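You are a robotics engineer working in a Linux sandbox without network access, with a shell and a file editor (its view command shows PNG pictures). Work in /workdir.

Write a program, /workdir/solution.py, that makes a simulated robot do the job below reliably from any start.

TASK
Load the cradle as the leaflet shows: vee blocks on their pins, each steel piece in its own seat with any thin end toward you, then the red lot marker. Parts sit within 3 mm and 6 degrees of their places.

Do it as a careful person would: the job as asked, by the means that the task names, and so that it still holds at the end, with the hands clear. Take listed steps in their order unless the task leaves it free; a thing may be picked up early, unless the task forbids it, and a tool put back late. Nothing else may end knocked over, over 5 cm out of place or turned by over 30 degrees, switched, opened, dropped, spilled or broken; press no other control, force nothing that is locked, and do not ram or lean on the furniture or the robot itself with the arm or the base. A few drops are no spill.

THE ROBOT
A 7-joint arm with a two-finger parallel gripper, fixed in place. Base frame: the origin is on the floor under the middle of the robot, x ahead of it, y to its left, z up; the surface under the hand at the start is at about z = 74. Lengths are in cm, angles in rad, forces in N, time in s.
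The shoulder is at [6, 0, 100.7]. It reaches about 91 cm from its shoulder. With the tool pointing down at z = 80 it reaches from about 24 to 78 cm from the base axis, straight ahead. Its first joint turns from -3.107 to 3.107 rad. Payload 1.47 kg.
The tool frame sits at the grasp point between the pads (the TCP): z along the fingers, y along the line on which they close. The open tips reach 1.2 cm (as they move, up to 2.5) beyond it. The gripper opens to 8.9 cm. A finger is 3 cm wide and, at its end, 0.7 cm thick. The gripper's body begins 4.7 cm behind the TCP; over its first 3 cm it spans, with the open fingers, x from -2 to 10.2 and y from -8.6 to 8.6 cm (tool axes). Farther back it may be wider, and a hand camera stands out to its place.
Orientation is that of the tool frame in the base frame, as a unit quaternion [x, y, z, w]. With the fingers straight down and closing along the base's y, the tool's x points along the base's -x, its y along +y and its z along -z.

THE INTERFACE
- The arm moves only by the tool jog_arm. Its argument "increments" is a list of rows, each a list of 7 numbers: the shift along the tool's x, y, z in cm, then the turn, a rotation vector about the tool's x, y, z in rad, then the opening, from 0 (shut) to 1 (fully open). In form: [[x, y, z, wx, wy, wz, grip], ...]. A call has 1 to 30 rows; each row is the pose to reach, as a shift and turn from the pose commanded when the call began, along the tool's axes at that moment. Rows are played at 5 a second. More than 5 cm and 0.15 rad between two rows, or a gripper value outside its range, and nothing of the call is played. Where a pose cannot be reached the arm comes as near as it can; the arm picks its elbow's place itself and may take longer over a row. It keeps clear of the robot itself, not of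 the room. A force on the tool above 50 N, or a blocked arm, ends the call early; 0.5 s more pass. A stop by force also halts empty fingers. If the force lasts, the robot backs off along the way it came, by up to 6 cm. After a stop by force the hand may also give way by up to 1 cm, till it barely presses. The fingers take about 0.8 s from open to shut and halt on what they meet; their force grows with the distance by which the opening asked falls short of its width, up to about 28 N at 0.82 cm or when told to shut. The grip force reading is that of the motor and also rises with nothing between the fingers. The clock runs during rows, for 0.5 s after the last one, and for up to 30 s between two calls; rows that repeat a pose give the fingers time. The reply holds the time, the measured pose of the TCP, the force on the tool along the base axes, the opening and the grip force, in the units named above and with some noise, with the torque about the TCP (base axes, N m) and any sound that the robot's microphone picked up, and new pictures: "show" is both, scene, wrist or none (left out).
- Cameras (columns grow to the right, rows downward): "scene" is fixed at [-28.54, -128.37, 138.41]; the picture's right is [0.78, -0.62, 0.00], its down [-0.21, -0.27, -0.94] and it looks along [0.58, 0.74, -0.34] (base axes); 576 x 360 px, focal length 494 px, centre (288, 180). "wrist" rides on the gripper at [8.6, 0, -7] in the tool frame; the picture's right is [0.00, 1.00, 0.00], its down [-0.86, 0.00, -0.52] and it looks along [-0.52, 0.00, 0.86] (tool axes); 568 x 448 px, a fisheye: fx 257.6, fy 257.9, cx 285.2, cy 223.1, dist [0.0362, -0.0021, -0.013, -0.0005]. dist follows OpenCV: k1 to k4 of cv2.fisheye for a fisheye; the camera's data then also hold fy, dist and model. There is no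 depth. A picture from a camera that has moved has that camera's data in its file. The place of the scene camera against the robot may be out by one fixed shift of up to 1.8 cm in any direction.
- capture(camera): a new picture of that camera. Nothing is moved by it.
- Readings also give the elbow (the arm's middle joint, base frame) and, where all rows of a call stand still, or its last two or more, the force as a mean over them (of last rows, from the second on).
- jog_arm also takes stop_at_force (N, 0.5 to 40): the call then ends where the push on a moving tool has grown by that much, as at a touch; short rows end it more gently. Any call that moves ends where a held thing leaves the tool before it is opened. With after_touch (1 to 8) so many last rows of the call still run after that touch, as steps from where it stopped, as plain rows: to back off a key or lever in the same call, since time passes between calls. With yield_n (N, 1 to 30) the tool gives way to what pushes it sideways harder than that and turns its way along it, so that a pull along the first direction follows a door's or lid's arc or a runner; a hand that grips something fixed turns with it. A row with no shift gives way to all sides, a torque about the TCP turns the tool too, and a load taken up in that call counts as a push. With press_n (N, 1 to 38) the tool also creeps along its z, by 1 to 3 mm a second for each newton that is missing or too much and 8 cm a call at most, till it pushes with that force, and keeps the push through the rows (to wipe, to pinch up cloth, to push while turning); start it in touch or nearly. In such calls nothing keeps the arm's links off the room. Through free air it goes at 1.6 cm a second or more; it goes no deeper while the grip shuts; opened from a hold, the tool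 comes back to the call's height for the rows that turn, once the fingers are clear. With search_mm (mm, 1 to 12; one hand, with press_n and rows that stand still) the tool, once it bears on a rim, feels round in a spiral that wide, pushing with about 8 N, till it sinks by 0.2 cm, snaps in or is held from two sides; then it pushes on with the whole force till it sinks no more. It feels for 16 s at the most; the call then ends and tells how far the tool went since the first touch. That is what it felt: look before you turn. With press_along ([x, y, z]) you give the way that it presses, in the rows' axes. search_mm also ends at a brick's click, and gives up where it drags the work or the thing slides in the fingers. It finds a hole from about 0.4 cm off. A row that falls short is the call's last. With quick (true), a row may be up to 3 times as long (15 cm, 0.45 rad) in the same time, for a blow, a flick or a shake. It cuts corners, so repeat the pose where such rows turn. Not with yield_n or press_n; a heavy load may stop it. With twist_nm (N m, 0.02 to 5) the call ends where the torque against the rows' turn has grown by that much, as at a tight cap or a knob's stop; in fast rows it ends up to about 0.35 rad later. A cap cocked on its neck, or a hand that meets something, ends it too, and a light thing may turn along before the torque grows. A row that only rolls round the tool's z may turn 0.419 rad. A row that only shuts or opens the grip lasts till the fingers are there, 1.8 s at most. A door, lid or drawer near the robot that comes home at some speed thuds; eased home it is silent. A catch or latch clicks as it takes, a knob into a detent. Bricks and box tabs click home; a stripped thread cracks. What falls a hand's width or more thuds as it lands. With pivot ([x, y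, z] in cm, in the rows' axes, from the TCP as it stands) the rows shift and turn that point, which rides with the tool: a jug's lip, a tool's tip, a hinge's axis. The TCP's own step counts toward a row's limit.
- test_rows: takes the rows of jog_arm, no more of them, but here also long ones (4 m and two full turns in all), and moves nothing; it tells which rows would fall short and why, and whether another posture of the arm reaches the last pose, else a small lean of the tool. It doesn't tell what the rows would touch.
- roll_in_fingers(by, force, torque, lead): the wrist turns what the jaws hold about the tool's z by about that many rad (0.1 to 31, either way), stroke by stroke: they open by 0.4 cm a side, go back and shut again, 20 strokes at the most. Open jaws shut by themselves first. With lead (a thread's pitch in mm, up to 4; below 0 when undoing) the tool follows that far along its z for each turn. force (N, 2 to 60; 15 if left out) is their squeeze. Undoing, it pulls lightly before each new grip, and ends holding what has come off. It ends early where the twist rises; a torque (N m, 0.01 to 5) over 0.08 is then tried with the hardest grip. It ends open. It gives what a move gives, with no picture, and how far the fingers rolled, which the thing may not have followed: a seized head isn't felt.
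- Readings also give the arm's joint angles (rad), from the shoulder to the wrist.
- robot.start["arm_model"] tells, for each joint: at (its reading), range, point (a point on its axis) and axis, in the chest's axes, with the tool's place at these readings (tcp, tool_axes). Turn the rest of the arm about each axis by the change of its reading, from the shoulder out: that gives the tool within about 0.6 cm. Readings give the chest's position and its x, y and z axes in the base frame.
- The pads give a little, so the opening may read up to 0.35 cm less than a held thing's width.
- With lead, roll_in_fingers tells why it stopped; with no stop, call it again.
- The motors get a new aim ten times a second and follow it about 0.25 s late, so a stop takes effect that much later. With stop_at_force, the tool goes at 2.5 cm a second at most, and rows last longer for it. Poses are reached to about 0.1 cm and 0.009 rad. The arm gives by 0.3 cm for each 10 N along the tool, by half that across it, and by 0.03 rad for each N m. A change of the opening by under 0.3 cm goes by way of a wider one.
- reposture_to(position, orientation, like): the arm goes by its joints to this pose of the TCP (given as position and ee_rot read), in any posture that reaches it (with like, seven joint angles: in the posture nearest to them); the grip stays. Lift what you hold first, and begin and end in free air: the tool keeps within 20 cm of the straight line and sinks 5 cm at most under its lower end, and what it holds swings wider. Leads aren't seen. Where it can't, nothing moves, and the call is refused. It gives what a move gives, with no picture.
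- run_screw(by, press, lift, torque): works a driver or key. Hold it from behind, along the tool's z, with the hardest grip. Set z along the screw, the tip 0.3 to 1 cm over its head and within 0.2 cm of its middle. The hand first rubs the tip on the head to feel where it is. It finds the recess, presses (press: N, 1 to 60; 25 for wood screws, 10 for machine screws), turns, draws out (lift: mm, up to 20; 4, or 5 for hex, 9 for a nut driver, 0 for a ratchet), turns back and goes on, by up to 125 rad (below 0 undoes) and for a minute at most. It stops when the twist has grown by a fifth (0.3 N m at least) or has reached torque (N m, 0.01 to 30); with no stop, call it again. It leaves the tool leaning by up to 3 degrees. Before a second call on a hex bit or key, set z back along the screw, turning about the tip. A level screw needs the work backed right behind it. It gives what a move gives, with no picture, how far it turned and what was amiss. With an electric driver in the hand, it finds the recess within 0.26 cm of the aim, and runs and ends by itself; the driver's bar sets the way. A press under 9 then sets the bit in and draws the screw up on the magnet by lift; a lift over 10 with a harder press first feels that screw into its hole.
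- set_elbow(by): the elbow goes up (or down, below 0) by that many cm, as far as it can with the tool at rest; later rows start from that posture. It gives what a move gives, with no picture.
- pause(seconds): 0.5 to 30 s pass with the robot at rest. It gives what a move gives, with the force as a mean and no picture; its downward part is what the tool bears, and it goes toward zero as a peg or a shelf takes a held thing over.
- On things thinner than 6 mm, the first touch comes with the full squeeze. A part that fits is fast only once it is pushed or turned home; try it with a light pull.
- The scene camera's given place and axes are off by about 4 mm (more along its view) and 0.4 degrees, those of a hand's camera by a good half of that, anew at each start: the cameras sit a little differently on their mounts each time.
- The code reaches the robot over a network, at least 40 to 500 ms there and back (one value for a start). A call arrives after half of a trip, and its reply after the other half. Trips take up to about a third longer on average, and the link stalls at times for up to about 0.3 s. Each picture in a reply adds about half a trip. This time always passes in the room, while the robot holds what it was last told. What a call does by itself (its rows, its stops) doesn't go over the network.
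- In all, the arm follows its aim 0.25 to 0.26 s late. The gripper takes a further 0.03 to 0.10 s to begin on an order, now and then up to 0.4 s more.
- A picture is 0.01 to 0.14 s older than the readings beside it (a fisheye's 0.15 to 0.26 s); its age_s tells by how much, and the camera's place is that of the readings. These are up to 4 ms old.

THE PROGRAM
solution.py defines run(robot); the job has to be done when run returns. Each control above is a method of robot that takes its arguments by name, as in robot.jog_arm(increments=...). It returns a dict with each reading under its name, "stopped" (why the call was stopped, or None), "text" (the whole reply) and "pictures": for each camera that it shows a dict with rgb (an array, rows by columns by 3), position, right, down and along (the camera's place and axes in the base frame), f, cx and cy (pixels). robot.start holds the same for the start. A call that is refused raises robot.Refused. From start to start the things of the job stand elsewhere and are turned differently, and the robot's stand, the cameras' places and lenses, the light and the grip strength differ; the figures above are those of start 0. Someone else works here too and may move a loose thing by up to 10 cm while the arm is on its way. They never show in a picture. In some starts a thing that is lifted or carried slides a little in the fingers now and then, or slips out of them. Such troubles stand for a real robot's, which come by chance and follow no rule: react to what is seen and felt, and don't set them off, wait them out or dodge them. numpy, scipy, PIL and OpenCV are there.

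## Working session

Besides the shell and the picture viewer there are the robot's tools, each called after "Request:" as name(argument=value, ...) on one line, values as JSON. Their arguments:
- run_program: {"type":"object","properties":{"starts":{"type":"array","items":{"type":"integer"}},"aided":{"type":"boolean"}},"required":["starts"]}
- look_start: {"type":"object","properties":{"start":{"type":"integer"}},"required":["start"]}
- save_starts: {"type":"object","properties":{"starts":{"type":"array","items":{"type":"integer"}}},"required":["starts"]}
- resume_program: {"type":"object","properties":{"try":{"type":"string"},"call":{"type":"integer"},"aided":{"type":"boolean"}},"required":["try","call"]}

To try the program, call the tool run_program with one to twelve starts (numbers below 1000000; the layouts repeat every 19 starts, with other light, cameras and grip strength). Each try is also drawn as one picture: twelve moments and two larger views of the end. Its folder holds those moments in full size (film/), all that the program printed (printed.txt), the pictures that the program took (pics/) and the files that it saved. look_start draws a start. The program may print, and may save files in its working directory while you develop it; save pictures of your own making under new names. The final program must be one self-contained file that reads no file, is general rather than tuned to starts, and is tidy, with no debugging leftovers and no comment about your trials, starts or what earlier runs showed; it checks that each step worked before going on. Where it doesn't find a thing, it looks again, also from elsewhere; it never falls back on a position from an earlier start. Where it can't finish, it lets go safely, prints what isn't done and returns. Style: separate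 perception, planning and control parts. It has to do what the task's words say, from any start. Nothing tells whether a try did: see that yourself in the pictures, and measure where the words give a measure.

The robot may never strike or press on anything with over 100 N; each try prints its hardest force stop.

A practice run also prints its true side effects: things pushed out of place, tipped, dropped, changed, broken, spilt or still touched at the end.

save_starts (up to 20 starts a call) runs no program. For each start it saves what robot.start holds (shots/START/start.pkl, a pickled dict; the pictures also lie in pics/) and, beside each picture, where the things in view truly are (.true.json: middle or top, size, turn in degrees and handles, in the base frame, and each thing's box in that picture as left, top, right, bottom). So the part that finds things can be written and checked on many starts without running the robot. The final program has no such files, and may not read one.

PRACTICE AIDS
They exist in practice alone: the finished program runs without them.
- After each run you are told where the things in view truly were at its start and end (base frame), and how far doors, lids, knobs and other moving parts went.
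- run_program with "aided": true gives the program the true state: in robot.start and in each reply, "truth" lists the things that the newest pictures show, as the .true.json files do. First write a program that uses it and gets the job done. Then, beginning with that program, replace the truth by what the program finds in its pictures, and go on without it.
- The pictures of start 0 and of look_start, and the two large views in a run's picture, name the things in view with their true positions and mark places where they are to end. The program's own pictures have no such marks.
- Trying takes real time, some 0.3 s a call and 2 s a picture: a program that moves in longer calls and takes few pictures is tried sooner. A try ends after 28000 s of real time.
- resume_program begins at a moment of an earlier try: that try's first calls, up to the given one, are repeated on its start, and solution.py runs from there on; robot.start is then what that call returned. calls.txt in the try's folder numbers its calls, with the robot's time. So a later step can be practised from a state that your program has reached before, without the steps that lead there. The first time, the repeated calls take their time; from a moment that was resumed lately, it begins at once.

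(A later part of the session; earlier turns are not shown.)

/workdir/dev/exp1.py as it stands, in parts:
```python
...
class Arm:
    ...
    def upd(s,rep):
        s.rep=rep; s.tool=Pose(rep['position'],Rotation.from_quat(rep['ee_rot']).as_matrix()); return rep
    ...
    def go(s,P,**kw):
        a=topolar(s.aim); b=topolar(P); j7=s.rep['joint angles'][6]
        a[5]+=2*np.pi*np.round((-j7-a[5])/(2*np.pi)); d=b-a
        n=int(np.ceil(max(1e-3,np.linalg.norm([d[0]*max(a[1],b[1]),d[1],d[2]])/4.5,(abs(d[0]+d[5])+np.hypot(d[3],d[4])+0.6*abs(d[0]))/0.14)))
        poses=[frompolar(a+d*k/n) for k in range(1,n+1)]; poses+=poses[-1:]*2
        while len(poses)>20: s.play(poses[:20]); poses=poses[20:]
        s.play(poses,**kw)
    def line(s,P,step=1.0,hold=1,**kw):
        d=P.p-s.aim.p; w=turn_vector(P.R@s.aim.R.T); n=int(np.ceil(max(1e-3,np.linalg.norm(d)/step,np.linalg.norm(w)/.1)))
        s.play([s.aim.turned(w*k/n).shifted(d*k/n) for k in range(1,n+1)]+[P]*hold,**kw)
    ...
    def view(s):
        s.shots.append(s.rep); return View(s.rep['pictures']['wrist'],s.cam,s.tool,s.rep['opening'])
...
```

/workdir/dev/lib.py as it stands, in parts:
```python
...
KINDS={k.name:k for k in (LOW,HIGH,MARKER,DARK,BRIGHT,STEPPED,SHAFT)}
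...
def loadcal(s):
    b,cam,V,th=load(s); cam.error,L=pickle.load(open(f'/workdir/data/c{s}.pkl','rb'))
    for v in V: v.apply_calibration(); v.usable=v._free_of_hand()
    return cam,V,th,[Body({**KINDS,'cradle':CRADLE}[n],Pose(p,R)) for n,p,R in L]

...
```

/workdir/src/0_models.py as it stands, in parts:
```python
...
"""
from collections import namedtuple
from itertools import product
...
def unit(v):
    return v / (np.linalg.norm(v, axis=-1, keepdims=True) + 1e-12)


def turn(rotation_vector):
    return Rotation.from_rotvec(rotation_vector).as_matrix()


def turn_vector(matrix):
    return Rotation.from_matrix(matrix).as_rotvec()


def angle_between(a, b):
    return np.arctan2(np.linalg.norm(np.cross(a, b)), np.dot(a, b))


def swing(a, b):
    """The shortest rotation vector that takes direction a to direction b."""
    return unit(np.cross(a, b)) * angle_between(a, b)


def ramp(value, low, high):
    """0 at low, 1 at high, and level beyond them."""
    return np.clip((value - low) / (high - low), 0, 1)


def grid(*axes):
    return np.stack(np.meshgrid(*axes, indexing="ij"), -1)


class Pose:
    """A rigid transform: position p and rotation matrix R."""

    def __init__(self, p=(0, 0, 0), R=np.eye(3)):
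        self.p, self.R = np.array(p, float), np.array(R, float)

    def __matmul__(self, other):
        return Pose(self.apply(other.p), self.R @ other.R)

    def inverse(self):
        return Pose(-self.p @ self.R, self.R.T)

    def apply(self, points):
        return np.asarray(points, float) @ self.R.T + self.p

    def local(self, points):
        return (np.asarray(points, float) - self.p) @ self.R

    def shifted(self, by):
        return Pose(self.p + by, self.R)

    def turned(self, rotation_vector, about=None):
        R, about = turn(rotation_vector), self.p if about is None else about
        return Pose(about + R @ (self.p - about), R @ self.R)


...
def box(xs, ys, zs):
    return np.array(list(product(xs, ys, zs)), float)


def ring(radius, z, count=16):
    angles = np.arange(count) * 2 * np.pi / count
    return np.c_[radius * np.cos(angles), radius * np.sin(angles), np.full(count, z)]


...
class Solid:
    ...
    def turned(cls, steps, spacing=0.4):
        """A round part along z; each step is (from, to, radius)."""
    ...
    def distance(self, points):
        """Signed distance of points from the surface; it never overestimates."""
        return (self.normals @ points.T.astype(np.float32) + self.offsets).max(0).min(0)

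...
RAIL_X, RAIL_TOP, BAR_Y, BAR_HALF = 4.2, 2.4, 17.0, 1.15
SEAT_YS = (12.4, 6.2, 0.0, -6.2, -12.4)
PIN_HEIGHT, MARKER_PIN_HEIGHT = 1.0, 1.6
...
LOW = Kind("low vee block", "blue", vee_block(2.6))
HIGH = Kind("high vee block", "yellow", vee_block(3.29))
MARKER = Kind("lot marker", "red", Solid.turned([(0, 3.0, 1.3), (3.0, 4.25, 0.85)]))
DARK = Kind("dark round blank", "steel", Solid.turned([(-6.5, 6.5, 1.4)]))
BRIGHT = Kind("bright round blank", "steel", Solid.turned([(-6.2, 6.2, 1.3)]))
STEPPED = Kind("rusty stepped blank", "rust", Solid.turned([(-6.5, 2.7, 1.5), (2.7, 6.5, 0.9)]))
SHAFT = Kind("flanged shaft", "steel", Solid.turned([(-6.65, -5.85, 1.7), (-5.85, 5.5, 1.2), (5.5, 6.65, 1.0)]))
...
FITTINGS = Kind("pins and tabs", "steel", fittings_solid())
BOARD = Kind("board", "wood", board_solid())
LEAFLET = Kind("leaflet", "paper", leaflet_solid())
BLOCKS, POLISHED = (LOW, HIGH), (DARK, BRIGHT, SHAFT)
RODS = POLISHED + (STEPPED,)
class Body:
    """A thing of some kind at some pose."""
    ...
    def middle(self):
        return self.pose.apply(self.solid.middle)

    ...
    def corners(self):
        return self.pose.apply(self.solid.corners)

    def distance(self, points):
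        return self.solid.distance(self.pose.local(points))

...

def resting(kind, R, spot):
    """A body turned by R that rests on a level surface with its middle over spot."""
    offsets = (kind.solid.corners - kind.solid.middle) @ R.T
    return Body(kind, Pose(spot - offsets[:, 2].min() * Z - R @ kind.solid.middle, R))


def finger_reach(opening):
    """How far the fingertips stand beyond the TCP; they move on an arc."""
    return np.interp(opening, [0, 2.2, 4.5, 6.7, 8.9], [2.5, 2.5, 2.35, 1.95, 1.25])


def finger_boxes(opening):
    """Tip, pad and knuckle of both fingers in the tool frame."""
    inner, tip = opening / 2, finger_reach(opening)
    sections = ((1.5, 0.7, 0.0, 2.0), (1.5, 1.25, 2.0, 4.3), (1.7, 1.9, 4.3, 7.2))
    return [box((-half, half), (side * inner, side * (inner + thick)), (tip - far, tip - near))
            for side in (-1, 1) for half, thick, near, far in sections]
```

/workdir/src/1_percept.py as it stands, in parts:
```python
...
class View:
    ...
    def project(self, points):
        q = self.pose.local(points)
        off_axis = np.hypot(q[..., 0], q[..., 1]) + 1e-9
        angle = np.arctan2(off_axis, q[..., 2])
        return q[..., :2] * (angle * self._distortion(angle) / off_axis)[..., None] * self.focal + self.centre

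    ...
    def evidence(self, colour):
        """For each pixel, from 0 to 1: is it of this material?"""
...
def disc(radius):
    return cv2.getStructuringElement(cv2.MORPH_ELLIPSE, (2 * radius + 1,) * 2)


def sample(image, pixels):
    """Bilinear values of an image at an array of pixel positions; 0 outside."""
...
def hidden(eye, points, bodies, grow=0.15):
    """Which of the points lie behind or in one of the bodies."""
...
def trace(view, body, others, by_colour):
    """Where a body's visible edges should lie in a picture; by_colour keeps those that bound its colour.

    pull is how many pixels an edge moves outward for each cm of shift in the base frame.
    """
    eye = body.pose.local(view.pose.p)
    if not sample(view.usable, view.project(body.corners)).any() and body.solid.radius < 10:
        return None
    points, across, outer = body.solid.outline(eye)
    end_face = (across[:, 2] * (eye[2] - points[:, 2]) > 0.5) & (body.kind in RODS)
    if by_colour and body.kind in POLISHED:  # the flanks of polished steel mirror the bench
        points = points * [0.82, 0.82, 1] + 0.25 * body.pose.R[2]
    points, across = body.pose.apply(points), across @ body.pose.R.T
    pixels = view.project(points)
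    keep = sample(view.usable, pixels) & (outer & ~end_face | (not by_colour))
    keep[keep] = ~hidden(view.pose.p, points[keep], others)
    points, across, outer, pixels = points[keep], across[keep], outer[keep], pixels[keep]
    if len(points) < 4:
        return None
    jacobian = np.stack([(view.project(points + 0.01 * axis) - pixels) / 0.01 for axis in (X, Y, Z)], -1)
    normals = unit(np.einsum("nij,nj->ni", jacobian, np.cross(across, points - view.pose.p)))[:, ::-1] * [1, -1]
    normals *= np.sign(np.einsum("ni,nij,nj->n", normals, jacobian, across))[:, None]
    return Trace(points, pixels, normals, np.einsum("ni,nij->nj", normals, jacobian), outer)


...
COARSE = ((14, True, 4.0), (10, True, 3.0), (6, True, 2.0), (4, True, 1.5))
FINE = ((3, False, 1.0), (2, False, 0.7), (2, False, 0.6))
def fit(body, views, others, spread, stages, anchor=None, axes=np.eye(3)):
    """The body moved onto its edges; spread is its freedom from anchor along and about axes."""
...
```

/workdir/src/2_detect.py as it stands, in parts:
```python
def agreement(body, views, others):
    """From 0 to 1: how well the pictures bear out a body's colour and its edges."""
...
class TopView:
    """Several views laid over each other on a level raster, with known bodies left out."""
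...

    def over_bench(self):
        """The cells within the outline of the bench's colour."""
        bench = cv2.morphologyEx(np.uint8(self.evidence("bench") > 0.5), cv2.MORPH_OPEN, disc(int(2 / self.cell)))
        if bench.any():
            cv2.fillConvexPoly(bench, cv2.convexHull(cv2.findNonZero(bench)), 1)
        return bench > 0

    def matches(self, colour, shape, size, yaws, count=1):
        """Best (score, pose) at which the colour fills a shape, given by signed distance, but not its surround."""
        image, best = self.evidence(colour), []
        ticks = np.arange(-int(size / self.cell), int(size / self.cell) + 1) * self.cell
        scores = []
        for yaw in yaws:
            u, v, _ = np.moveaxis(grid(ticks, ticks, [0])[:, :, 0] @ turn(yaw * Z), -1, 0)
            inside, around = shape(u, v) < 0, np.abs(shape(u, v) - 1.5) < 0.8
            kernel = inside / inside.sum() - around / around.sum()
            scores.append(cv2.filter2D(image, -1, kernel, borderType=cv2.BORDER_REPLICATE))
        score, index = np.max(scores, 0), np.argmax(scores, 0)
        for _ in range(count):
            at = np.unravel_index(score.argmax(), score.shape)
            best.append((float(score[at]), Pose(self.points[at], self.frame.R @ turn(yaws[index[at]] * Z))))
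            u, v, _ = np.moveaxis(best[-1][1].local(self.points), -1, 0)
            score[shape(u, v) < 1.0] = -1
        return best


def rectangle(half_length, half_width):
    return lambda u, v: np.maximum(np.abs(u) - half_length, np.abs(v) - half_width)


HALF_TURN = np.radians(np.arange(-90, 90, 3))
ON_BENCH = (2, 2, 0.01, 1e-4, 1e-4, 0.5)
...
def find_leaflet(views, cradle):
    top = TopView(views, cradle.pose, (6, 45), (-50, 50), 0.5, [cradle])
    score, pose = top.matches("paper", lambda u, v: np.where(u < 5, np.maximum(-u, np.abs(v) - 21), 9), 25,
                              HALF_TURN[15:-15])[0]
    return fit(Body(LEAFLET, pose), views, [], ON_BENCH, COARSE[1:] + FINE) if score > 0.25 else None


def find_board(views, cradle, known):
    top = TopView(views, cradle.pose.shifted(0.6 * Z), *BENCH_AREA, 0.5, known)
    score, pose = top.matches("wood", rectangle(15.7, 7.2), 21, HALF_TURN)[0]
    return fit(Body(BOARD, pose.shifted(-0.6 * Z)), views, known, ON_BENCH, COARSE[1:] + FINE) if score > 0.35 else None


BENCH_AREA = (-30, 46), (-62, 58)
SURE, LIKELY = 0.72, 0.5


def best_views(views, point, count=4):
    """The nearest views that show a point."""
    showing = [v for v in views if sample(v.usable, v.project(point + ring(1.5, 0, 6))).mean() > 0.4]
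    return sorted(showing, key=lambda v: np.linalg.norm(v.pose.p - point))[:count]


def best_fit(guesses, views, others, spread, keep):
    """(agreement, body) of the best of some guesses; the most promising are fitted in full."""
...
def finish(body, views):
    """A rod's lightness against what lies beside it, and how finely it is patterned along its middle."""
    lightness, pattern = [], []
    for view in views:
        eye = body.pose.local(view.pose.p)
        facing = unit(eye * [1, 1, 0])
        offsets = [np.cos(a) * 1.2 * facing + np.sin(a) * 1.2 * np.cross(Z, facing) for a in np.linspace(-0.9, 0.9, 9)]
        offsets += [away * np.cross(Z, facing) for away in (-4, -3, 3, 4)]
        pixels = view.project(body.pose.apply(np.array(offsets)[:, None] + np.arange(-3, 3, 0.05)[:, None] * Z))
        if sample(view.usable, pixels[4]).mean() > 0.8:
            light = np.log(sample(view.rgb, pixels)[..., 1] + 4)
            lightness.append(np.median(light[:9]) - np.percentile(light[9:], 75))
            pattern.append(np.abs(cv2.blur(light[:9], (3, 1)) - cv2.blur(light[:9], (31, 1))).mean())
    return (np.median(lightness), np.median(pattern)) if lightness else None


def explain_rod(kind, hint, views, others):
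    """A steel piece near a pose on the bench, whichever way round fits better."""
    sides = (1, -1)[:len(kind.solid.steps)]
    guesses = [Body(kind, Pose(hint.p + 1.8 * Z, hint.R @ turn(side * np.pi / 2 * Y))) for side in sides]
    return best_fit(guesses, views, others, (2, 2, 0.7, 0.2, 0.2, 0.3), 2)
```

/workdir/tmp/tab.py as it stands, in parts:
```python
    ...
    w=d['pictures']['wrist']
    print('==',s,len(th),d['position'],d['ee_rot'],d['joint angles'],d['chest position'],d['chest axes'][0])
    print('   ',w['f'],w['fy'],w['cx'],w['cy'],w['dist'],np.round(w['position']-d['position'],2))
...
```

View /workdir/tmp/m1.png

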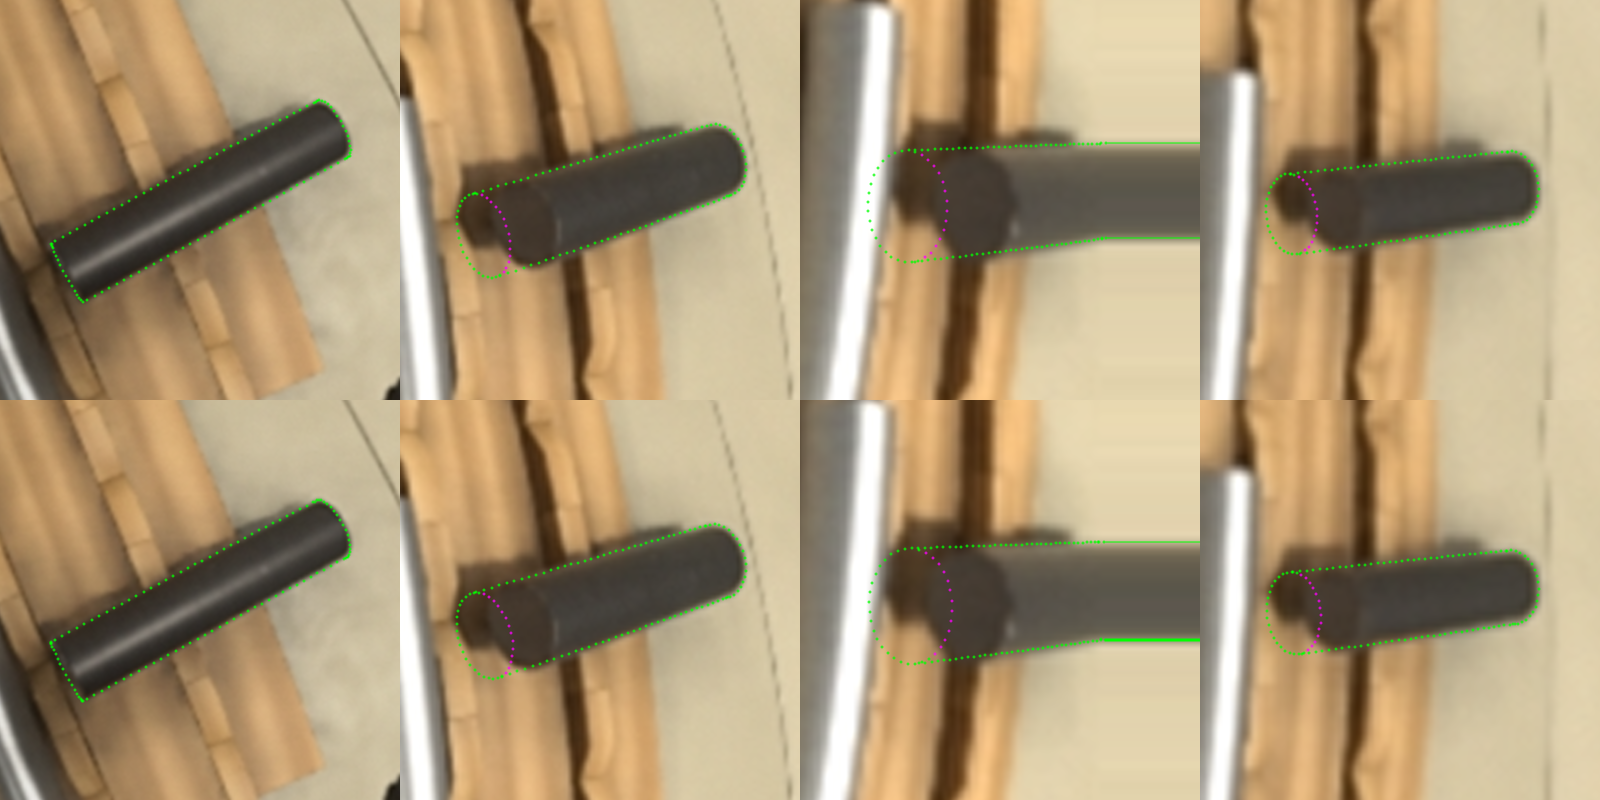

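```bash
cd /workdir && python - <<'E'
import pickle,glob,numpy as np
A=np.array([pickle.load(open(f,'rb'))['chest position'] for f in glob.glob('shots/*/start.pkl')]); print(A.min(0),A.max(0))
A=np.array([pickle.load(open(f,'rb'))['position'] for f in glob.glob('shots/*/start.pkl')]); print(A.min(0),A.max(0))
p='src/1_percept.py'; s=open(p).read()
s=s.replace('''    end_face = (across[:, 2] * (eye[2] - points[:, 2]) > 0.5) & (body.kind in RODS)
''','''    coloured = outer
    if body.kind in RODS:  # their end faces are of another colour
        onto_face = across[:, 2] * (eye[2] - points[:, 2])
        across = np.where((~outer & (onto_face < 0))[:, None], -across, across)
        coloured = np.where(outer, onto_face < 0.5, np.abs(points[:, 2]) > 6)
''').replace("(outer & ~end_face | (not by_colour))","(coloured | (not by_colour))")
open(p,'w').write(s)

p='src/0_models.py'; s=open(p).read()
s=s.replace('''def resting(''','''Seat = namedtuple("Seat", "name kind pose pin")


def leaflet_seats():
    """Each part's place in the cradle's frame, in the leaflet's order. Thin ends are at a rod's +z."""
    rods = (DARK, BRIGHT, STEPPED, STEPPED, SHAFT)
    blocks, pieces = [], []
    for (rail, x), (index, y) in product((("far", RAIL_X), ("near", -RAIL_X)), enumerate(SEAT_YS)):
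        kind = HIGH if rail == "near" and rods[index] is STEPPED else LOW
        blocks.append(Seat(f"{rail} pins {index + 1}", kind, Pose([x, y, RAIL_TOP], turn(np.pi / 2 * Z)), PIN_HEIGHT))
    for index, (kind, y) in enumerate(zip(rods, SEAT_YS)):
        height = RAIL_TOP + 1.5 + diameter(kind) / 2 / np.cos(np.pi / 6)
        pieces.append(Seat(f"seat {index + 1}", kind, Pose([0.15 * (kind is SHAFT), y, height], turn(-np.pi / 2 * Y)), 0))
    marker = Seat("the end pin", MARKER, Pose([0, BAR_Y, RAIL_TOP]), MARKER_PIN_HEIGHT)
    return sorted(blocks, key=lambda seat: seat.kind is HIGH) + pieces + [marker]


def diameter(kind):
    """The diameter of a round part's longest step."""
    return 2 * max(kind.solid.steps, key=lambda step: step[1] - step[0])[2]


def balance_point(kind):
    """Where a round part's centre of mass lies along its axis."""
    z0, z1, radius = np.transpose(kind.solid.steps)
    return np.average((z0 + z1) / 2, weights=(z1 - z0) * radius ** 2)


def misfit(body, pose):
    """By how many cm and rad a body is off a pose, its symmetries aside."""
    shift = np.linalg.norm(body.middle - pose.apply(body.solid.middle))
    tilt, yaw = (angle_between(body.pose.R[:, axis], pose.R[:, axis]) for axis in (2, 0))
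    if body.kind in (DARK, BRIGHT):
        tilt = min(tilt, np.pi - tilt)
    return shift, max(tilt, min(yaw, np.pi - yaw) * (body.kind in BLOCKS))


SEATS = leaflet_seats()


def resting(''')
s=s.replace("from collections import namedtuple","from collections import Counter, namedtuple\nfrom functools import lru_cache")
s=s.replace("sections = ((1.5, 0.7, 0.0, 2.0), (1.5, 1.25, 2.0, 4.3), (1.7, 1.9, 4.3, 7.2))","sections = ((1.5, 0.7, 0.0, 1.8), (1.5, 1.35, 1.8, 4.3), (1.7, 1.9, 4.3, 7.2))")
open(p,'w').write(s)

p='src/2_detect.py'; s=open(p).read()
s=s[:s.index("def explain_rod")]
a=s.index("    def over_bench"); b=s.index("    def matches")
s=s[:a]+s[b:]
s=s.replace('''BENCH_AREA = (-30, 46), (-62, 58)
SURE, LIKELY = 0.72, 0.5
''','''def find_bench(views, cradle):
    """The outline of the bench around the cradle, in the base frame."""
    top = TopView(views, cradle.pose, *WORK_AREA, 0.5)
    bench = cv2.morphologyEx(np.uint8(top.evidence("bench") > 0.4), cv2.MORPH_OPEN, disc(4))
    return cv2.convexHull(np.float32(np.vstack([top.points[bench > 0], cradle.corners])[:, :2]))
''')
s=s.replace("HALF_TURN = ","WORK_AREA = (-32, 46), (-62, 60)  # x and y around the cradle\nSURE, LIKELY = 0.72, 0.5  # levels of agreement\nHALF_TURN = ")
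s+='''def explain_rod(kind, hint, views, others):
    """A steel piece near a pose on the bench, level or propped up, whichever way round fits better."""
    results = []
    for side in (1, -1)[:len(kind.solid.steps)]:
        guesses = [Body(kind, Pose(hint.p + (1.7 + 3 * abs(slope)) * Z, hint.R @ turn((side * np.pi / 2 + slope) * Y)))
                   for slope in (0, -0.25, 0.25)]
        results.append(best_fit(guesses, views, others, (2, 2, 0.7, 0.2, 0.2, 0.3), 2))
    return max(results, key=lambda pair: pair[0])


def explain_polished(hint, views, others):
    """One of the three grey steel pieces, told apart by lightness, by the shaft's grooves and by shape."""
    plain = explain_rod(BRIGHT, hint, views, others)
    lightness, pattern = finish(plain[1], views)
    if lightness < -0.62 and pattern < 0.02:
        return explain_rod(DARK, hint, views, others)
    flanged = explain_rod(SHAFT, hint, views, others)
    return flanged if flanged[0] + 15 * (pattern - 0.012) > plain[0] else plain


class Scene:
    """What is known about the bench and the things on it."""

    def __init__(self, cradle):
        self.cradle, self.leaflet, self.board, self.bench = cradle, None, None, None
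        self.loose, self.seated = [], {}

    @property
    def height(self):
        return self.cradle.pose.p[2]

    def fixtures(self):
        return [b for b in (self.cradle, Body(FITTINGS, self.cradle.pose), self.leaflet, self.board) if b]

    def bodies(self, but=None):
        return [b for b in self.fixtures() + self.loose + list(self.seated.values()) if b is not but]

    def screens(self, but=None):
        """The bodies that can hide a part from the camera."""
        return [b for b in self.bodies(but) if b.kind is not FITTINGS]

    def place(self, seat):
        return self.cradle.pose @ seat.pose

    def inside_bench(self, point):
        """How far a point lies within the bench's edge."""
        return cv2.pointPolygonTest(self.bench, (float(point[0]), float(point[1])), True)

    def missing(self):
        return Counter(s.kind for s in SEATS if s not in self.seated) - Counter(b.kind for b in self.loose)

    def find_furniture(self, views):
        self.leaflet = find_leaflet(views, self.cradle) or self.leaflet
        self.board = find_board(views, self.cradle, self.screens(self.board)) or self.board
        self.bench = find_bench(views, self.cradle)

    def find_parts(self, views, levels=(0,)):
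        """Add the missing parts that the views show, on the bench or at other levels above it."""
        for level, colour in product(levels, ("red", "blue", "yellow", "rust", "steel")):
            kinds = [kind for kind in self.missing().elements() if kind.colour == colour]
            if kinds:
                for score, body in sorted(self._candidates(views, kinds, level), key=lambda pair: -pair[0]):
                    if score > LIKELY + 0.1 * (body.kind not in POLISHED) and self._has_room_for(body):
                        self.loose.append(body)

    def _candidates(self, views, kinds, level):
        kind, others = kinds[0], self.screens()
        alike = [b for b in self.bodies() if b.kind.colour in (kind.colour, "paper")]
        top = TopView(views, self.cradle.pose.shifted((level + 1.7) * Z), *WORK_AREA, 0.3, alike)
        shape, size, yaws = (rectangle(6, 1), 9, HALF_TURN[::2]) if kind in RODS else (rectangle(1.7, 1), 5, HALF_TURN[::5])
        hints = [pose.shifted(-1.7 * Z) for score, pose in top.matches(kind.colour, shape, size, yaws, len(kinds) + 12)
                 if score > 0.35 and self.inside_bench(pose.p) > -1.5]
        for hint in hints[:len(kinds) + 2]:
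            near = best_views(views, hint.p + 1.7 * Z)
            if kind in POLISHED:
                yield explain_polished(hint, near, others)
            else:
                yield (explain_rod if kind in RODS else explain_small_part)(kind, hint, near, others)

    def _has_room_for(self, body):
        return body.kind in self.missing() and all(b.distance(body.middle[None])[0] > 0.3 for b in self.screens())

    def measure(self, part, views):
        """Fit a loose part anew. Returns it, or forgets it and returns None if it is no longer there."""
        others = self.screens(part)
        if part.kind in RODS:
            spread = (1, 1, 0.7, 0.2, 0.2, 0.3) if len(views) > 1 else (1, 1, 0.03, 0.005, 0.005, 0.3)
        else:
            spread = ON_BENCH
        fits = [fit(part, views, others, spread, stages) for stages in (FINE, COARSE + FINE)]
        score, body = max(((agreement(b, views, others), b) for b in fits), key=lambda pair: pair[0])
        self.loose.remove(part)
        log("measure", part.kind.name, round(score, 2), body.middle - part.middle)
        if score < LIKELY + 0.1 * (body.kind not in POLISHED):
            return None
        self.loose.append(body)
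        return body

    def refresh(self, views, around, but=None):
        """Follow the loose parts near a point that are in plain view and no longer where they were."""
        for part in list(self.loose):
            if part is not but and np.linalg.norm(part.middle - around) < 18:
                others = self.screens(part)
                showing = [v for v in views if in_plain_view(v, part, others)]
                if showing and agreement(part, showing, others) < 0.35:
                    self.measure(part, showing)
        self.find_parts(views)


def in_plain_view(view, body, others):
    return np.mean(sample(view.usable, view.project(body.corners)) & ~hidden(view.pose.p, body.corners, others, -0.2)) > 0.7


def measure_held(body, view, others):
    """(agreement, body) for a part in the fingers, which may have slid along the pads or turned between them."""
    axes = view.tool.R
    stayed = fit(body, [view], others, (0.04, 0.04, 0.02, 0.003, 0.006, 0.005), FINE, axes=axes)
    slid = fit(body, [view], others, (1, 0.05, 1, 0.005, 0.3, 0.01), COARSE[:1] + COARSE + FINE, axes=axes)
    results = [(agreement(stayed, [view], others) + 0.04, stayed), (agreement(slid, [view], others), slid)]
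    log("held", round(results[0][0] - .04, 2), round(results[1][0], 2), (stayed.middle - body.middle) @ axes, (slid.middle - body.middle) @ axes, turn_vector(slid.pose.R @ body.pose.R.T) @ axes)
    return max(results, key=lambda pair: pair[0])


def measure_seated(kind, place, views, others):
    """(agreement, body) for a part that should be at its place."""
    free = 0.3 if len(views) > 1 else 0.02
    spread = (0.02, 0.05, 0.5, 0.005, 0.005, 0.005) if kind in RODS else (0.3, 0.3, free, 0.1 * free, 0.1 * free, 0.05)
    fits = [fit(Body(kind, place), views, others, spread, stages, axes=place.R) for stages in (FINE, COARSE[1:] + FINE)]
    return max(((agreement(body, views, others), body) for body in fits), key=lambda pair: pair[0])


'''
s=s.replace("if lightness else None","if lightness else (0.0, 0.012)")
open(p,'w').write(s)
E
cat > src/3_plan.py <<'E'
# =============================================================================
# Planning: reach, clearance, paths, viewpoints and grasps
# =============================================================================

SHOULDER = np.array([6.0, 0.0, 100.7])
CAMERA_MOUNT = np.array([8.6, 0.0, -7.0])
DOWN = np.diag([1.0, -1.0, -1.0])
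FULLY_OPEN = 8.9
STAND_OFF = 7.0
MOST_TILT, MOST_TWIST = np.radians(66), np.radians(163)


def to_polar(tool):
    """A tool pose as bearing, radius, height, two tilts and the twist of the wrist."""
    x, y, _ = tool.p - SHOULDER
    bearing = np.arctan2(y, x)
    R = turn(-bearing * Z) @ tool.R @ DOWN
    tilt = swing(Z, R[:, 2])
    twist = turn(-tilt) @ R
    return np.array([bearing, np.hypot(x, y), tool.p[2], tilt[0], tilt[1], np.arctan2(twist[1, 0], twist[0, 0])])


def from_polar(bearing, radius, height, tilt_x, tilt_y, twist):
    R = turn(bearing * Z)
    return Pose(SHOULDER * [1, 1, 0] + R @ [radius, 0, height], R @ turn([tilt_x, tilt_y, 0]) @ turn(twist * Z) @ DOWN)


def tilt_of(tool):
    return np.arccos(np.clip(-tool.R[2, 2], -1, 1))


def stretch(tool):
    """The distance from the shoulder to the wrist joint."""
    x, y, z = tool.local(SHOULDER)
    return np.hypot(z + 24.7, np.hypot(x, y) - 7.6)


def reachable(tool, slack=0.0):
    return 14 < stretch(tool) < 63.2 + slack and tilt_of(tool) < MOST_TILT + 0.1 * slack \
        and abs(to_polar(tool)[5]) < MOST_TWIST + 0.1 * slack


def box_surface(corners, spacing):
    low, high = corners.min(0), corners.max(0)
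    points = grid(*(np.linspace(a, b, int(np.ceil((b - a) / spacing)) + 1) for a, b in zip(low, high))).reshape(-1, 3)
    return points[(np.isclose(points, low) | np.isclose(points, high)).any(1)]


@lru_cache(maxsize=None)
def hand_points(opening):
    """Points on the fingers and, with a centimetre to spare, on the linkage, camera and wrist."""
    half = 7.2 + 0.27 * opening
    bulk = (box((-3, 3), (-half, half), (-13, -3.7)), box((2, 11.2), (-5, 5), (-14, -3.7)),
            box((-5.5, 5.5), (-6, 6), (-30, -8)))
    fingers = [box_surface(b, spacing) for b, spacing in zip(finger_boxes(opening), (0.45, 0.8, 1.2) * 2)]
    return np.vstack(fingers + [box_surface(b, spacing) for b, spacing in zip(bulk, (2, 2, 4))])


def body_points(body):
    """Points spread over a part's surface, in the frame in which its pose is given."""
    rings = [ring(radius, z, 8) for z0, z1, radius in body.solid.steps for z in np.arange(z0, z1, 1.0)]
    return body.pose.apply(np.vstack([body.solid.edges[::2, :3]] + rings))


def clearance(points, bodies, enough=1.5):
    """The least distance from the points to the bodies, counted up to enough."""
    least = enough
    for body in bodies:
        near = points[np.linalg.norm(points - body.middle, axis=1) < body.solid.radius + enough]
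        near = near[near[:, 2] < body.corners[:, 2].max() + enough] if len(near) else near
        if len(near):
            least = min(least, float(body.distance(near).min()))
    return least


def free_space(scene, points, bodies):
    """The clearance from the bodies, the bench and the sides of the work area."""
    _, y, z = scene.cradle.pose.local(points).T
    return min(clearance(points, bodies), z.min(), y[z < 28].min(initial=0) - WORK_AREA[1][0] + 2)


def straight(start, goal, step=3.0):
    """Poses along a straight move."""
    shift, rotation = goal.p - start.p, turn_vector(goal.R @ start.R.T)
    count = int(max(np.linalg.norm(shift) / step, np.linalg.norm(rotation) / 0.12)) + 1
    return [start.turned(t * rotation).shifted(t * shift) for t in np.arange(1, count + 1) / count]


def sweep(a, b):
    """Poses along a move between two polar poses."""
    d = b - a
    length = np.linalg.norm([d[0] * max(a[1], b[1]), d[1], d[2]])
    angle = abs(d[0] + d[5]) + np.hypot(d[3], d[4]) + abs(d[0]) * max(np.hypot(*a[3:5]), np.hypot(*b[3:5]))
    count = int(np.ceil(max(length / 4.0, angle / 0.13) - 1e-3))
    return [from_polar(*(a + d * (i + 1) / count)) for i in range(count)]


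def plan_path(scene, start, twist, goal, opening, load=None):
    """The lowest clear path from start, where the wrist has that twist, to goal; load is a Body in the tool frame."""
    a, b = to_polar(start), to_polar(goal)
    a[5] += 2 * np.pi * np.round((twist - a[5]) / (2 * np.pi))
    if scene is None:
        return sweep(a, b) + [goal]
    points = np.vstack([hand_points(round(opening, 1))] + ([body_points(load)] if load else []))
    ends = [max(pose.p[2], scene.height + 5.2 - (points @ pose.R[2]).min()) for pose in (start, goal)]
    for rise, pull in sorted(product((0, 1, 2, 3.5, 5, 8, 13, 20, 28), (0, 5, 12, 22)), key=lambda way: way[0] + way[1] / 2):
        up, over = a.copy(), b.copy()
        up[2], over[2] = np.maximum(ends, min(ends) + rise)
        inward = [np.r_[q[0], max(q[1] - pull, min(q[1], 32)), q[2:]] for q in (up, over)]
        cruise = sweep(up, inward[0]) + sweep(*inward) + sweep(inward[1], over)
        checks = [pose for pair in zip([from_polar(*up)] + cruise, cruise) for pose in straight(*pair, 2.0)]
        if all(stretch(pose) < 64.2 and free_space(scene, pose.apply(points), scene.bodies()) > 0.9 for pose in checks):
            return sweep(a, up) + cruise + sweep(over, b) + [goal]
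    return None


def viewpoint(scene, eye, twist=0.0, tilt=0.45):
    """A tool pose within reach and clear of things that has the camera at or near eye."""
    bearing, radius = to_polar(Pose(eye, DOWN))[:2]
    for back in np.arange(0, 45, 1.5):
        at = max(radius - back, 30)
        tool = from_polar(bearing, at, eye[2] + back / 5, 0, -np.interp(at, (25, 42, 66, 80), (0, tilt, tilt, 0.6)), twist)
        tool = tool.shifted(-tool.R @ CAMERA_MOUNT)
        if stretch(tool) < 61 and free_space(scene, tool.apply(hand_points(FULLY_OPEN)), scene.bodies()) > 1.4:
            break
    return tool


def pinches(body):
    """The ways to take a body between the pads: (cost, point, closing direction, approach, width)."""
    pose, axis = body.pose, body.pose.R[:, 2]
    if body.kind in BLOCKS:
        sides = [(abs(x), [x, 0, 1.25], Y, 2.0) for x in (0, -0.8, 0.8, -1.6, 1.6)]
        sides += [(2 + abs(y), [0, y, 1.3], X, 4.4) for y in (0, -0.9, 0.9)]
        for cost, point, closing, width in sides:
            closing = pose.R @ closing
            if abs(closing[2]) < 0.75:
                yield cost, pose.apply(point), closing, unit(closing * closing[2] - Z), width
    elif abs(axis[2]) > 0.9:
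        for closing in ring(1, 0, 24)[:12] @ pose.R.T:
            yield 0, body.middle + (3 if body.kind in RODS else -0.5) * Z, closing, -axis * np.sign(axis[2]), diameter(body.kind)
    else:
        level = unit(np.cross(axis, Z))
        shifts = (0, -0.7, 0.7, -1.4, 1.4, -2.5, 2.5) if body.kind in RODS else (0,)
        for shift, roll in product(shifts, np.radians((0, -10, 10, -20, 20, -32, 32))):
            closing = turn(roll * axis) @ level
            yield (0.7 * shift ** 2 + 0.5 * abs(shift) + 2.5 * abs(roll), pose.apply((balance_point(body.kind) + shift) * Z),
                   closing, np.cross(axis, closing), diameter(body.kind))


def in_tool(body, tool):
    """A body as seen from the tool; a round one is rolled so that its y is the fingers'."""
    pose = tool.inverse() @ body.pose
    if body.kind not in BLOCKS:
        pose = Pose(pose.p, pose.R @ turn(np.arctan2(-pose.R[1, 0], pose.R[1, 1]) * Z))
    return Body(body.kind, pose)


def symmetries(kind):
    spins = [turn(angle * Z) for angle in np.radians(np.arange(0, 360, 30 if kind is MARKER else 180))]
    return spins + [turn(np.pi * Y) @ R for R in spins if kind in (DARK, BRIGHT)]


Release = namedtuple("Release", "cost tool opening")
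Grasp = namedtuple("Grasp", "cost tool opening width load direct")


def plan_release(scene, tool, width, bodies):
    """The Release at a tool pose if the hand can get there and let go, else None."""
    if reachable(tool) and reachable(tool.shifted(5 * Z), 0.5):
        for gap, cost in ((1.4, 0), (0.6, 1)):
            points = np.vstack([hand_points(round(width + gap, 1)), hand_points(round(width, 1))])
            if min(free_space(scene, tool.apply(points) + up * Z, bodies) for up in (0, 2)) > 0.1:
                return Release(cost + 3 * tilt_of(tool) ** 2 + ramp(stretch(tool), 61, 64), tool, width + gap)
    return None


def plan_seating(scene, load, width, seat, but=None):
    """The best Release that leaves a held part in its seat, or None."""
    place, options = scene.place(seat), []
    if clearance(body_points(Body(load.kind, place)), [b for b in scene.loose if b is not but]) < 0:
        return None
    for R in symmetries(load.kind):
        release = plan_release(scene, place @ Pose(R=R) @ load.pose.inverse(), width, scene.bodies(but))
        if release:
            best_side = scene.cradle.pose.R[:, 0 if load.kind in RODS else 1]
            options.append(release._replace(cost=release.cost + 0.15 * (1 - release.tool.R[:, 0] @ best_side)))
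    return min(options, key=lambda option: option.cost, default=None)


def parking_spots(scene, but=None):
    """Free spots of the bench within easy reach, the roomiest first."""
    spots = scene.cradle.pose.apply(grid(np.arange(*WORK_AREA[0], 2), np.arange(-44, 45, 2), [0]).reshape(-1, 3))
    radius = np.linalg.norm((spots - SHOULDER)[:, :2], axis=1)
    spots = spots[(radius > 30) & (radius < 67)]
    room = np.min([b.distance(spots + 0.3 * Z) for b in scene.bodies(but)] + [[scene.inside_bench(p) - 3 for p in spots]], 0)
    best = []
    while room.max() > 3 and len(best) < 10:
        best.append(spots[room.argmax()])
        room[np.linalg.norm(spots - best[-1], axis=1) < 8] = 0
    return best


def plan_parking(scene, load, width, spots, but=None):
    """A Release that sets a held part down on the bench, upright if the hand can turn that far, or None."""
    sides = [(4, turn(s * np.pi / 2 * axis)) for axis in ((Y, X) if load.kind in BLOCKS else (Y,)) for s in (-1, 1)]
    bodies = scene.bodies(but)
    for cost, rest in [(0, R) for _, R in sides] if load.kind in RODS else [(0, np.eye(3))] + sides:
        if tilt_of(Pose(R=rest @ load.pose.R.T)) > MOST_TILT:
            continue
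        for spot in spots:
            parked = [resting(load.kind, turn(yaw * Z) @ rest, spot) for yaw in np.radians(np.arange(0, 360, 30))]
            tools = [(body.pose @ load.pose.inverse(), body) for body in parked]
            if tools[0][0].apply(hand_points(round(width, 1)))[:, 2].min() < scene.height + 0.1:
                break
            for tool, body in sorted(tools, key=lambda pair: awkwardness(pair[0])):
                release = clearance(body_points(body), bodies, 3) > 2 and plan_release(scene, tool, width, bodies)
                if release:
                    return release._replace(cost=release.cost + cost)
    return None


def awkwardness(tool):
    """A cost for twisting the wrist, stretching the arm and leaning the fingers toward the robot."""
    _, _, _, _, inward, twist = to_polar(tool)
    return 0.04 * twist ** 2 + 1.5 * ramp(stretch(tool), 60, 64) + 2 * max(inward, 0) + tilt_of(tool)


def fit_fingers(scene, body, point, R, width, skew):
    """(cost, tool, opening): how deep and how wide the fingers best go around a point, or None."""
    soft = [b for b in scene.loose if b is not body]
    hard = [b for b in scene.bodies(body) if b not in soft]
    span = width / np.cos(skew) + 3 * abs(np.tan(skew))
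    depths = ((0.75, 0), (0.45, 0.5), (0.2, 1.5), (0.0, 4), (-0.2, 8))
    if body.kind not in RODS:
        depths = ((0.75, 0), (0.35, 0.2), (0.0, 0.5), (-0.4, 1.5), (-0.8, 4))
    best = None
    for (depth, depth_cost), (gap, gap_cost) in product(depths, ((2.2, 0), (1.2, 0.4), (0.6, 1.2))):
        if best and depth_cost + gap_cost >= best[0]:
            continue
        tool, opening = Pose(point + (depth - finger_reach(width)) * R[:, 2], R), round(min(span + gap, FULLY_OPEN), 1)
        shut = tool.apply(hand_points(round(width, 1)))
        if shut[:, 2].min() < scene.height + 0.25:
            continue
        points = np.vstack([shut] + [tool.apply(hand_points(opening) - back * Z) for back in (0, 3, STAND_OFF)])
        room = free_space(scene, points, hard)
        if room < -1.2:
            return None
        if room > 0.05:
            beside = clearance(points, soft)
            cost = depth_cost + gap_cost + 2 * ramp(min(clearance(points, hard), beside), 0.5, 0) + 12 * ramp(beside, 0.1, -0.8)
            if beside > -0.8 and (best is None or cost < best[0]):
                best = cost, tool, opening
    return best


def plan_grasp(scene, body, seat, avoid=(), keep=None, limit=30.0):
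    """The cheapest Grasp that brings a body to its seat, directly or by way of the bench, or None.

    Tool poses like those in avoid cost extra, and so do those unlike keep.
    """
    pitches, skews = np.radians((0, -12, 12, -22, 22, -30, 30, -38, 38, -48, 48, -60, 60)), np.radians((0, -15, 15, -28, 28))
    ways = [(pinch[0] + 1.5 * abs(pitch) + (10 if body.kind in RODS else 4) * abs(skew), pinch, side, pitch, skew)
            for pinch, side, pitch, skew in product(pinches(body), (1, -1), pitches, skews)
            if skew == 0 or (body.kind is not MARKER and abs(skew) * pinch[4] < 1.5)]
    spots, best = parking_spots(scene, body), None
    for cost, (_, point, closing, approach, width), side, pitch, skew in sorted(ways, key=lambda way: way[0]):
        if cost >= limit:
            break
        approach = turn(pitch * closing) @ approach
        R = turn(skew * Z) @ np.c_[np.cross(side * closing, approach), side * closing, approach]
        rough = Pose(point - 2 * R[:, 2], R)
        if not reachable(rough):
            continue
        cost += awkwardness(rough)
        cost += sum(2 for t in avoid if np.linalg.norm(t.p - rough.p) < 2 and np.linalg.norm(t.R - R) < 0.2)
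        cost += min(np.linalg.norm(keep.R - R), 1.0) if keep else 0
        fingers = cost < limit and fit_fingers(scene, body, point, R, width, skew)
        if not fingers or cost + fingers[0] >= limit:
            continue
        cost, tool, opening = cost + fingers[0], *fingers[1:]
        load = in_tool(body, tool.turned(-skew * Z, point))
        release = direct = plan_seating(scene, load, width, seat, body)
        if not direct:
            cost += 6
            release = cost < limit and plan_parking(scene, load, width, spots, body)
        if release and cost + release.cost < limit:
            limit = cost + release.cost
            best = Grasp(limit, tool, opening, width, load, bool(direct))
    return best


E
cat >> dev/lib.py <<'E'
def log(*a): pass
def loadscene(s):
    cam,V,th,B=loadcal(s); sc=Scene(B[0]); K={**KINDS,'board':BOARD,'leaflet':LEAFLET}
    sc.bench,L=pickle.load(open(f'/workdir/data/w{s}.pkl','rb')); L=[Body(K[n],Pose(p,R)) for n,p,R in L]
    sc.leaflet,sc.board,*sc.loose=L
    return sc,V,th
E
cat > dev/t11.py <<'E'
from lib import *
for s in map(int,sys.argv[1:]):
    cam,V,th,B=loadcal(s); t0=time.time()
    sc=Scene(B[0]); sc.find_furniture(V[:7]); sc.find_parts(V[:7]); out=''
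    for b in sc.loose:
        t=min(th,key=lambda t:np.linalg.norm(b.middle-t['centre'])); e=np.linalg.norm(b.middle-t['centre']-[0,0,.1])
        if e>.3 or t['name']!=b.kind.name: out+=f' {b.kind.name}/{t["name"]} e{e:.1f}'
    print(s,[k.name for k in sc.missing()],out,round(time.time()-t0,1))
    pickle.dump((sc.bench,[(x.kind.name,x.pose.p,x.pose.R) for x in [sc.leaflet,sc.board]+sc.loose]),open(f'../data/w{s}.pkl','wb'))
E
cat > dev/par.sh <<'E'
#!/bin/bash
cd /workdir/dev; export OMP_NUM_THREADS=1 OPENBLAS_NUM_THREADS=1
python $1 $(seq 0 9) > ../tmp/a.txt 2>&1 & python $1 $(seq 10 18) > ../tmp/b.txt 2>&1; wait; cat ../tmp/a.txt ../tmp/b.txt
E
chmod +x dev/par.sh; dev/par.sh t11.py
cat > dev/t14.py <<'E'
from lib import *
for s in map(int,sys.argv[1:]):
    sc,V,th=loadscene(s); t0=time.time(); out=''
    for seat in SEATS:
        b=min((b for b in sc.loose if b.kind is seat.kind),key=lambda b:np.linalg.norm(b.middle-SHOULDER))
        g=plan_grasp(sc,b,seat); sc.loose.remove(b)
        if not g: out+=f' | {b.kind.name[:4]} NONE r{np.linalg.norm((b.middle-SHOULDER)[:2]):.0f}'
        else:
            q=to_polar(g.tool)
            if g.cost>2.5: out+=f' | {b.kind.name[:4]} c{g.cost:.1f} r{q[1]:.0f} t{np.degrees(tilt_of(g.tool)):.0f} gap{g.opening-g.width:.1f} z{g.load.middle[2]:.1f}'+('' if g.direct else ' PARK')
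            if g.direct:
                r=plan_seating(sc,g.load,g.width,seat)
                if not plan_path(sc,g.tool,q[5],r.tool.shifted(2*Z),g.width,g.load): out+=' NOPATH'
        sc.seated[seat]=Body(seat.kind,sc.place(seat))
    print(s,round(time.time()-t0,1),out)
E
dev/par.sh t14.py
```

```text
[-3.0000e-02 -3.0000e-02  1.0067e+02] [3.0000e-02 1.0000e-02 1.0072e+02]
[ 11.44 -40.97  99.74] [ 52.64  37.79 109.79]
Traceback (most recent call last):
  File "/workdir/dev/t11.py", line 4, in <module>
    sc=Scene(B[0]); sc.find_furniture(V[:7]); sc.find_parts(V[:7]); out=''
                    ~~~~~~~~~~~~~~~~~^^^^^^^
  File "/workdir/solution.py", line 755, in find_furniture
  File "/workdir/solution.py", line 644, in find_board
NameError: name 'BENCH_AREA' is not defined
Traceback (most recent call last):
  File "/workdir/dev/t11.py", line 4, in <module>
    sc=Scene(B[0]); sc.find_furniture(V[:7]); sc.find_parts(V[:7]); out=''
                    ~~~~~~~~~~~~~~~~~^^^^^^^
  File "/workdir/solution.py", line 755, in find_furniture
  File "/workdir/solution.py", line 644, in find_board
NameError: name 'BENCH_AREA' is not defined
Traceback (most recent call last):
  File "/workdir/dev/t14.py", line 3, in <module>
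    sc,V,th=loadscene(s); t0=time.time(); out=''
            ~~~~~~~~~^^^
  File "/workdir/dev/lib.py", line 40, in loadscene
    sc.bench,L=pickle.load(open(f'/workdir/data/w{s}.pkl','rb')); L=[Body(K[n],Pose(p,R)) for n,p,R in L]
                           ~~~~^^^^^^^^^^^^^^^^^^^^^^^^^^^^^^^^
FileNotFoundError: [Errno 2] No such file or directory: '/workdir/data/w0.pkl'
Traceback (most recent call last):
  File "/workdir/dev/t14.py", line 3, in <module>
    sc,V,th=loadscene(s); t0=time.time(); out=''
            ~~~~~~~~~^^^
  File "/workdir/dev/lib.py", line 40, in loadscene
    sc.bench,L=pickle.load(open(f'/workdir/data/w{s}.pkl','rb')); L=[Body(K[n],Pose(p,R)) for n,p,R in L]
                           ~~~~^^^^^^^^^^^^^^^^^^^^^^^^^^^^^^^^
FileNotFoundError: [Errno 2] No such file or directory: '/workdir/data/w10.pkl'
```

```bash
cd /workdir && sed -i 's/BENCH_AREA/WORK_AREA/' src/2_detect.py && dev/par.sh t11.py && dev/par.sh t14.py
```

```text
0 []  8.3
1 []  9.1
2 []  9.5
3 []  bright round blank/rusty stepped blank e34.6 11.9
4 []  10.3
5 []  12.0
6 []  12.3
7 []  10.3
8 []  8.5
9 []  7.9
10 []  8.4
11 []  9.6
12 []  10.7
13 []  9.8
14 []  10.8
15 []  12.3
16 []  9.8
17 []  9.8
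18 []  8.7
0 5.8  | flan c4.6 r77 t16 gap2.2 z2.5
1 8.6  | dark c6.0 r78 t20 gap2.2 z1.7
2 2.7  | dark c10.6 r80 t30 gap3.2 z2.3
3 2.1  | brig NONE r94
4 10.4  | brig c3.4 r69 t1 gap2.2 z2.3 | rust c8.6 r81 t35 gap1.2 z2.8
5 6.6  | rust c2.7 r40 t0 gap2.2 z2.2 | lot  c3.0 r80 t30 gap2.2 z1.7
6 9.5  | low  c5.9 r70 t22 gap2.2 z2.8 | rust c7.6 r81 t32 gap1.2 z1.5 | flan c2.6 r64 t3 gap2.2 z2.0
7 4.5  | low  c6.1 r74 t22 gap2.2 z2.4 | rust c5.2 r79 t23 gap1.2 z2.0
8 10.5  | rust c3.5 r66 t12 gap2.2 z1.9 | rust c12.0 r85 t43 gap3.2 z1.2
9 19.5  | low  c8.4 r58 t12 gap3.2 z2.9 | low  c5.4 r74 t30 gap1.2 z2.4 | dark c4.7 r76 t26 gap2.2 z1.3 | rust c16.8 r81 t30 gap3.1 z3.6
10 5.0  | brig c3.8 r73 t10 gap2.2 z2.3 | rust c3.0 r77 t16 gap2.2 z2.2
11 9.7  | low  c5.4 r82 t38 gap3.1 z2.5 | brig c3.2 r56 t20 gap2.2 z2.0
12 2.3  | dark c24.5 r82 t38 gap4.2 z3.3
13 7.4  | high c4.7 r78 t30 gap4.1 z2.2 | dark c3.3 r57 t10 gap0.6 z2.0
14 2.9  | low  c3.7 r78 t22 gap3.1 z2.1 | rust NONE r87
15 1.8 
16 4.6  | high c7.2 r68 t22 gap3.2 z2.0 | rust c5.3 r81 t38 gap2.2 z1.6 | rust c29.6 r83 t59 gap4.2 z4.8 PARK
17 2.1  | brig c4.7 r81 t35 gap1.2 z1.7 | rust c4.4 r78 t23 gap2.2 z2.5
18 2.6  | low  c2.9 r71 t12 gap3.1 z2.1
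```

```bash
cd /workdir/dev && cat > t15.py <<'E'
from lib import *
for s in map(int,sys.argv[1:]):
    sc,V,th=loadscene(s)
    for b in sc.loose:
        d=(b.middle-SHOULDER)*[1,1,0]; r=np.linalg.norm(d)
        if r>80 and b.kind in RODS: print(s,b.kind.name,'r %.1f'%r,'angle %.0f'%np.degrees(angle_between(d,b.pose.R[:,2])),sc.cradle.pose.local(b.middle).round(1))
E
./par.sh t15.py; cd ..; cat > dev/exp2.py <<'E'
def run(robot):
    a=Arm(robot)
    a.go(from_polar(-.2,42,110,0,-.45,0)); a.upd(robot.set_elbow(by=20))
    for tw in (0,1.57):
      for t in (.3,.55,.8):
        out=[]
        a.go(from_polar(.75,65,90,0,-t,tw))
        for st in (62,63,63.5,64,64.4,64.8,65.2,65.6):
            r=min(np.arange(60,95,.02),key=lambda r:abs(stretch(from_polar(.75,r,86,0,-t,tw))-st)); P=from_polar(.75,r,86,0,-t,tw)
            ok='would fall short' not in robot.test_rows(increments=[[*map(float,a.aim.local(P.p)),*map(float,turn_vector(a.aim.R.T@P.R)),1]])
            a.line(P,2); e=np.linalg.norm(a.tool.p-P.p)
            out.append(f"{st}:{int(ok)} {e:.2f} {np.linalg.norm(turn_vector(a.tool.R@P.R.T)):.3f} j4={a.rep['joint angles'][3]:.2f}")
            if a.rep['stopped']: out.append(a.rep['stopped']); a.aim=a.tool; break
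        print(tw,t,' | '.join(out),a.rep['joint angles'])
    for q in ((.6,60,92,0,-1.1,0),(.6,50,92,0,-1.1,0),(.6,50,92,1.1,0,1.57),(.6,50,92,-1.1,0,-1.57),(.6,35,92,0,-.6,0),(.6,24,92,0,0,0),(.6,24,92,0,-.3,1),(.6,40,92,0,.6,0)):
        P=from_polar(*q); t=a.rep['time']; a.go(P); print(q,a.tool.p-P.p,turn_vector(a.tool.R@P.R.T),a.rep['joint angles'],a.rep['stopped'],round(a.rep['time']-t,1)); a.aim=a.tool
E
cat src/[0-3]*.py dev/exp1.py dev/exp2.py > solution.py
```

```text
2 dark round blank r 81.4 angle 131 [ 14.2 -32.    1.3]
3 bright round blank r 93.6 angle 57 [ 43.3 -20.    2.4]
4 rusty stepped blank r 83.5 angle 49 [ 16.7 -29.9   1.7]
6 rusty stepped blank r 81.1 angle 121 [  3.3 -41.8   2.2]
8 rusty stepped blank r 85.1 angle 142 [ 10.  -46.1   2.2]
9 rusty stepped blank r 84.2 angle 52 [ 14.5 -35.4   1.5]
12 dark round blank r 84.4 angle 45 [ 16.7 -31.5   1.3]
14 rusty stepped blank r 86.7 angle 59 [ 16.8 -37.8   1.4]
16 rusty stepped blank r 85.7 angle 63 [ 12.4 -44.4   1.5]
16 rusty stepped blank r 80.9 angle 149 [ 22.3 -26.8   1.4]
17 bright round blank r 82.4 angle 4 [  3.1 -46.3   1.7]
```

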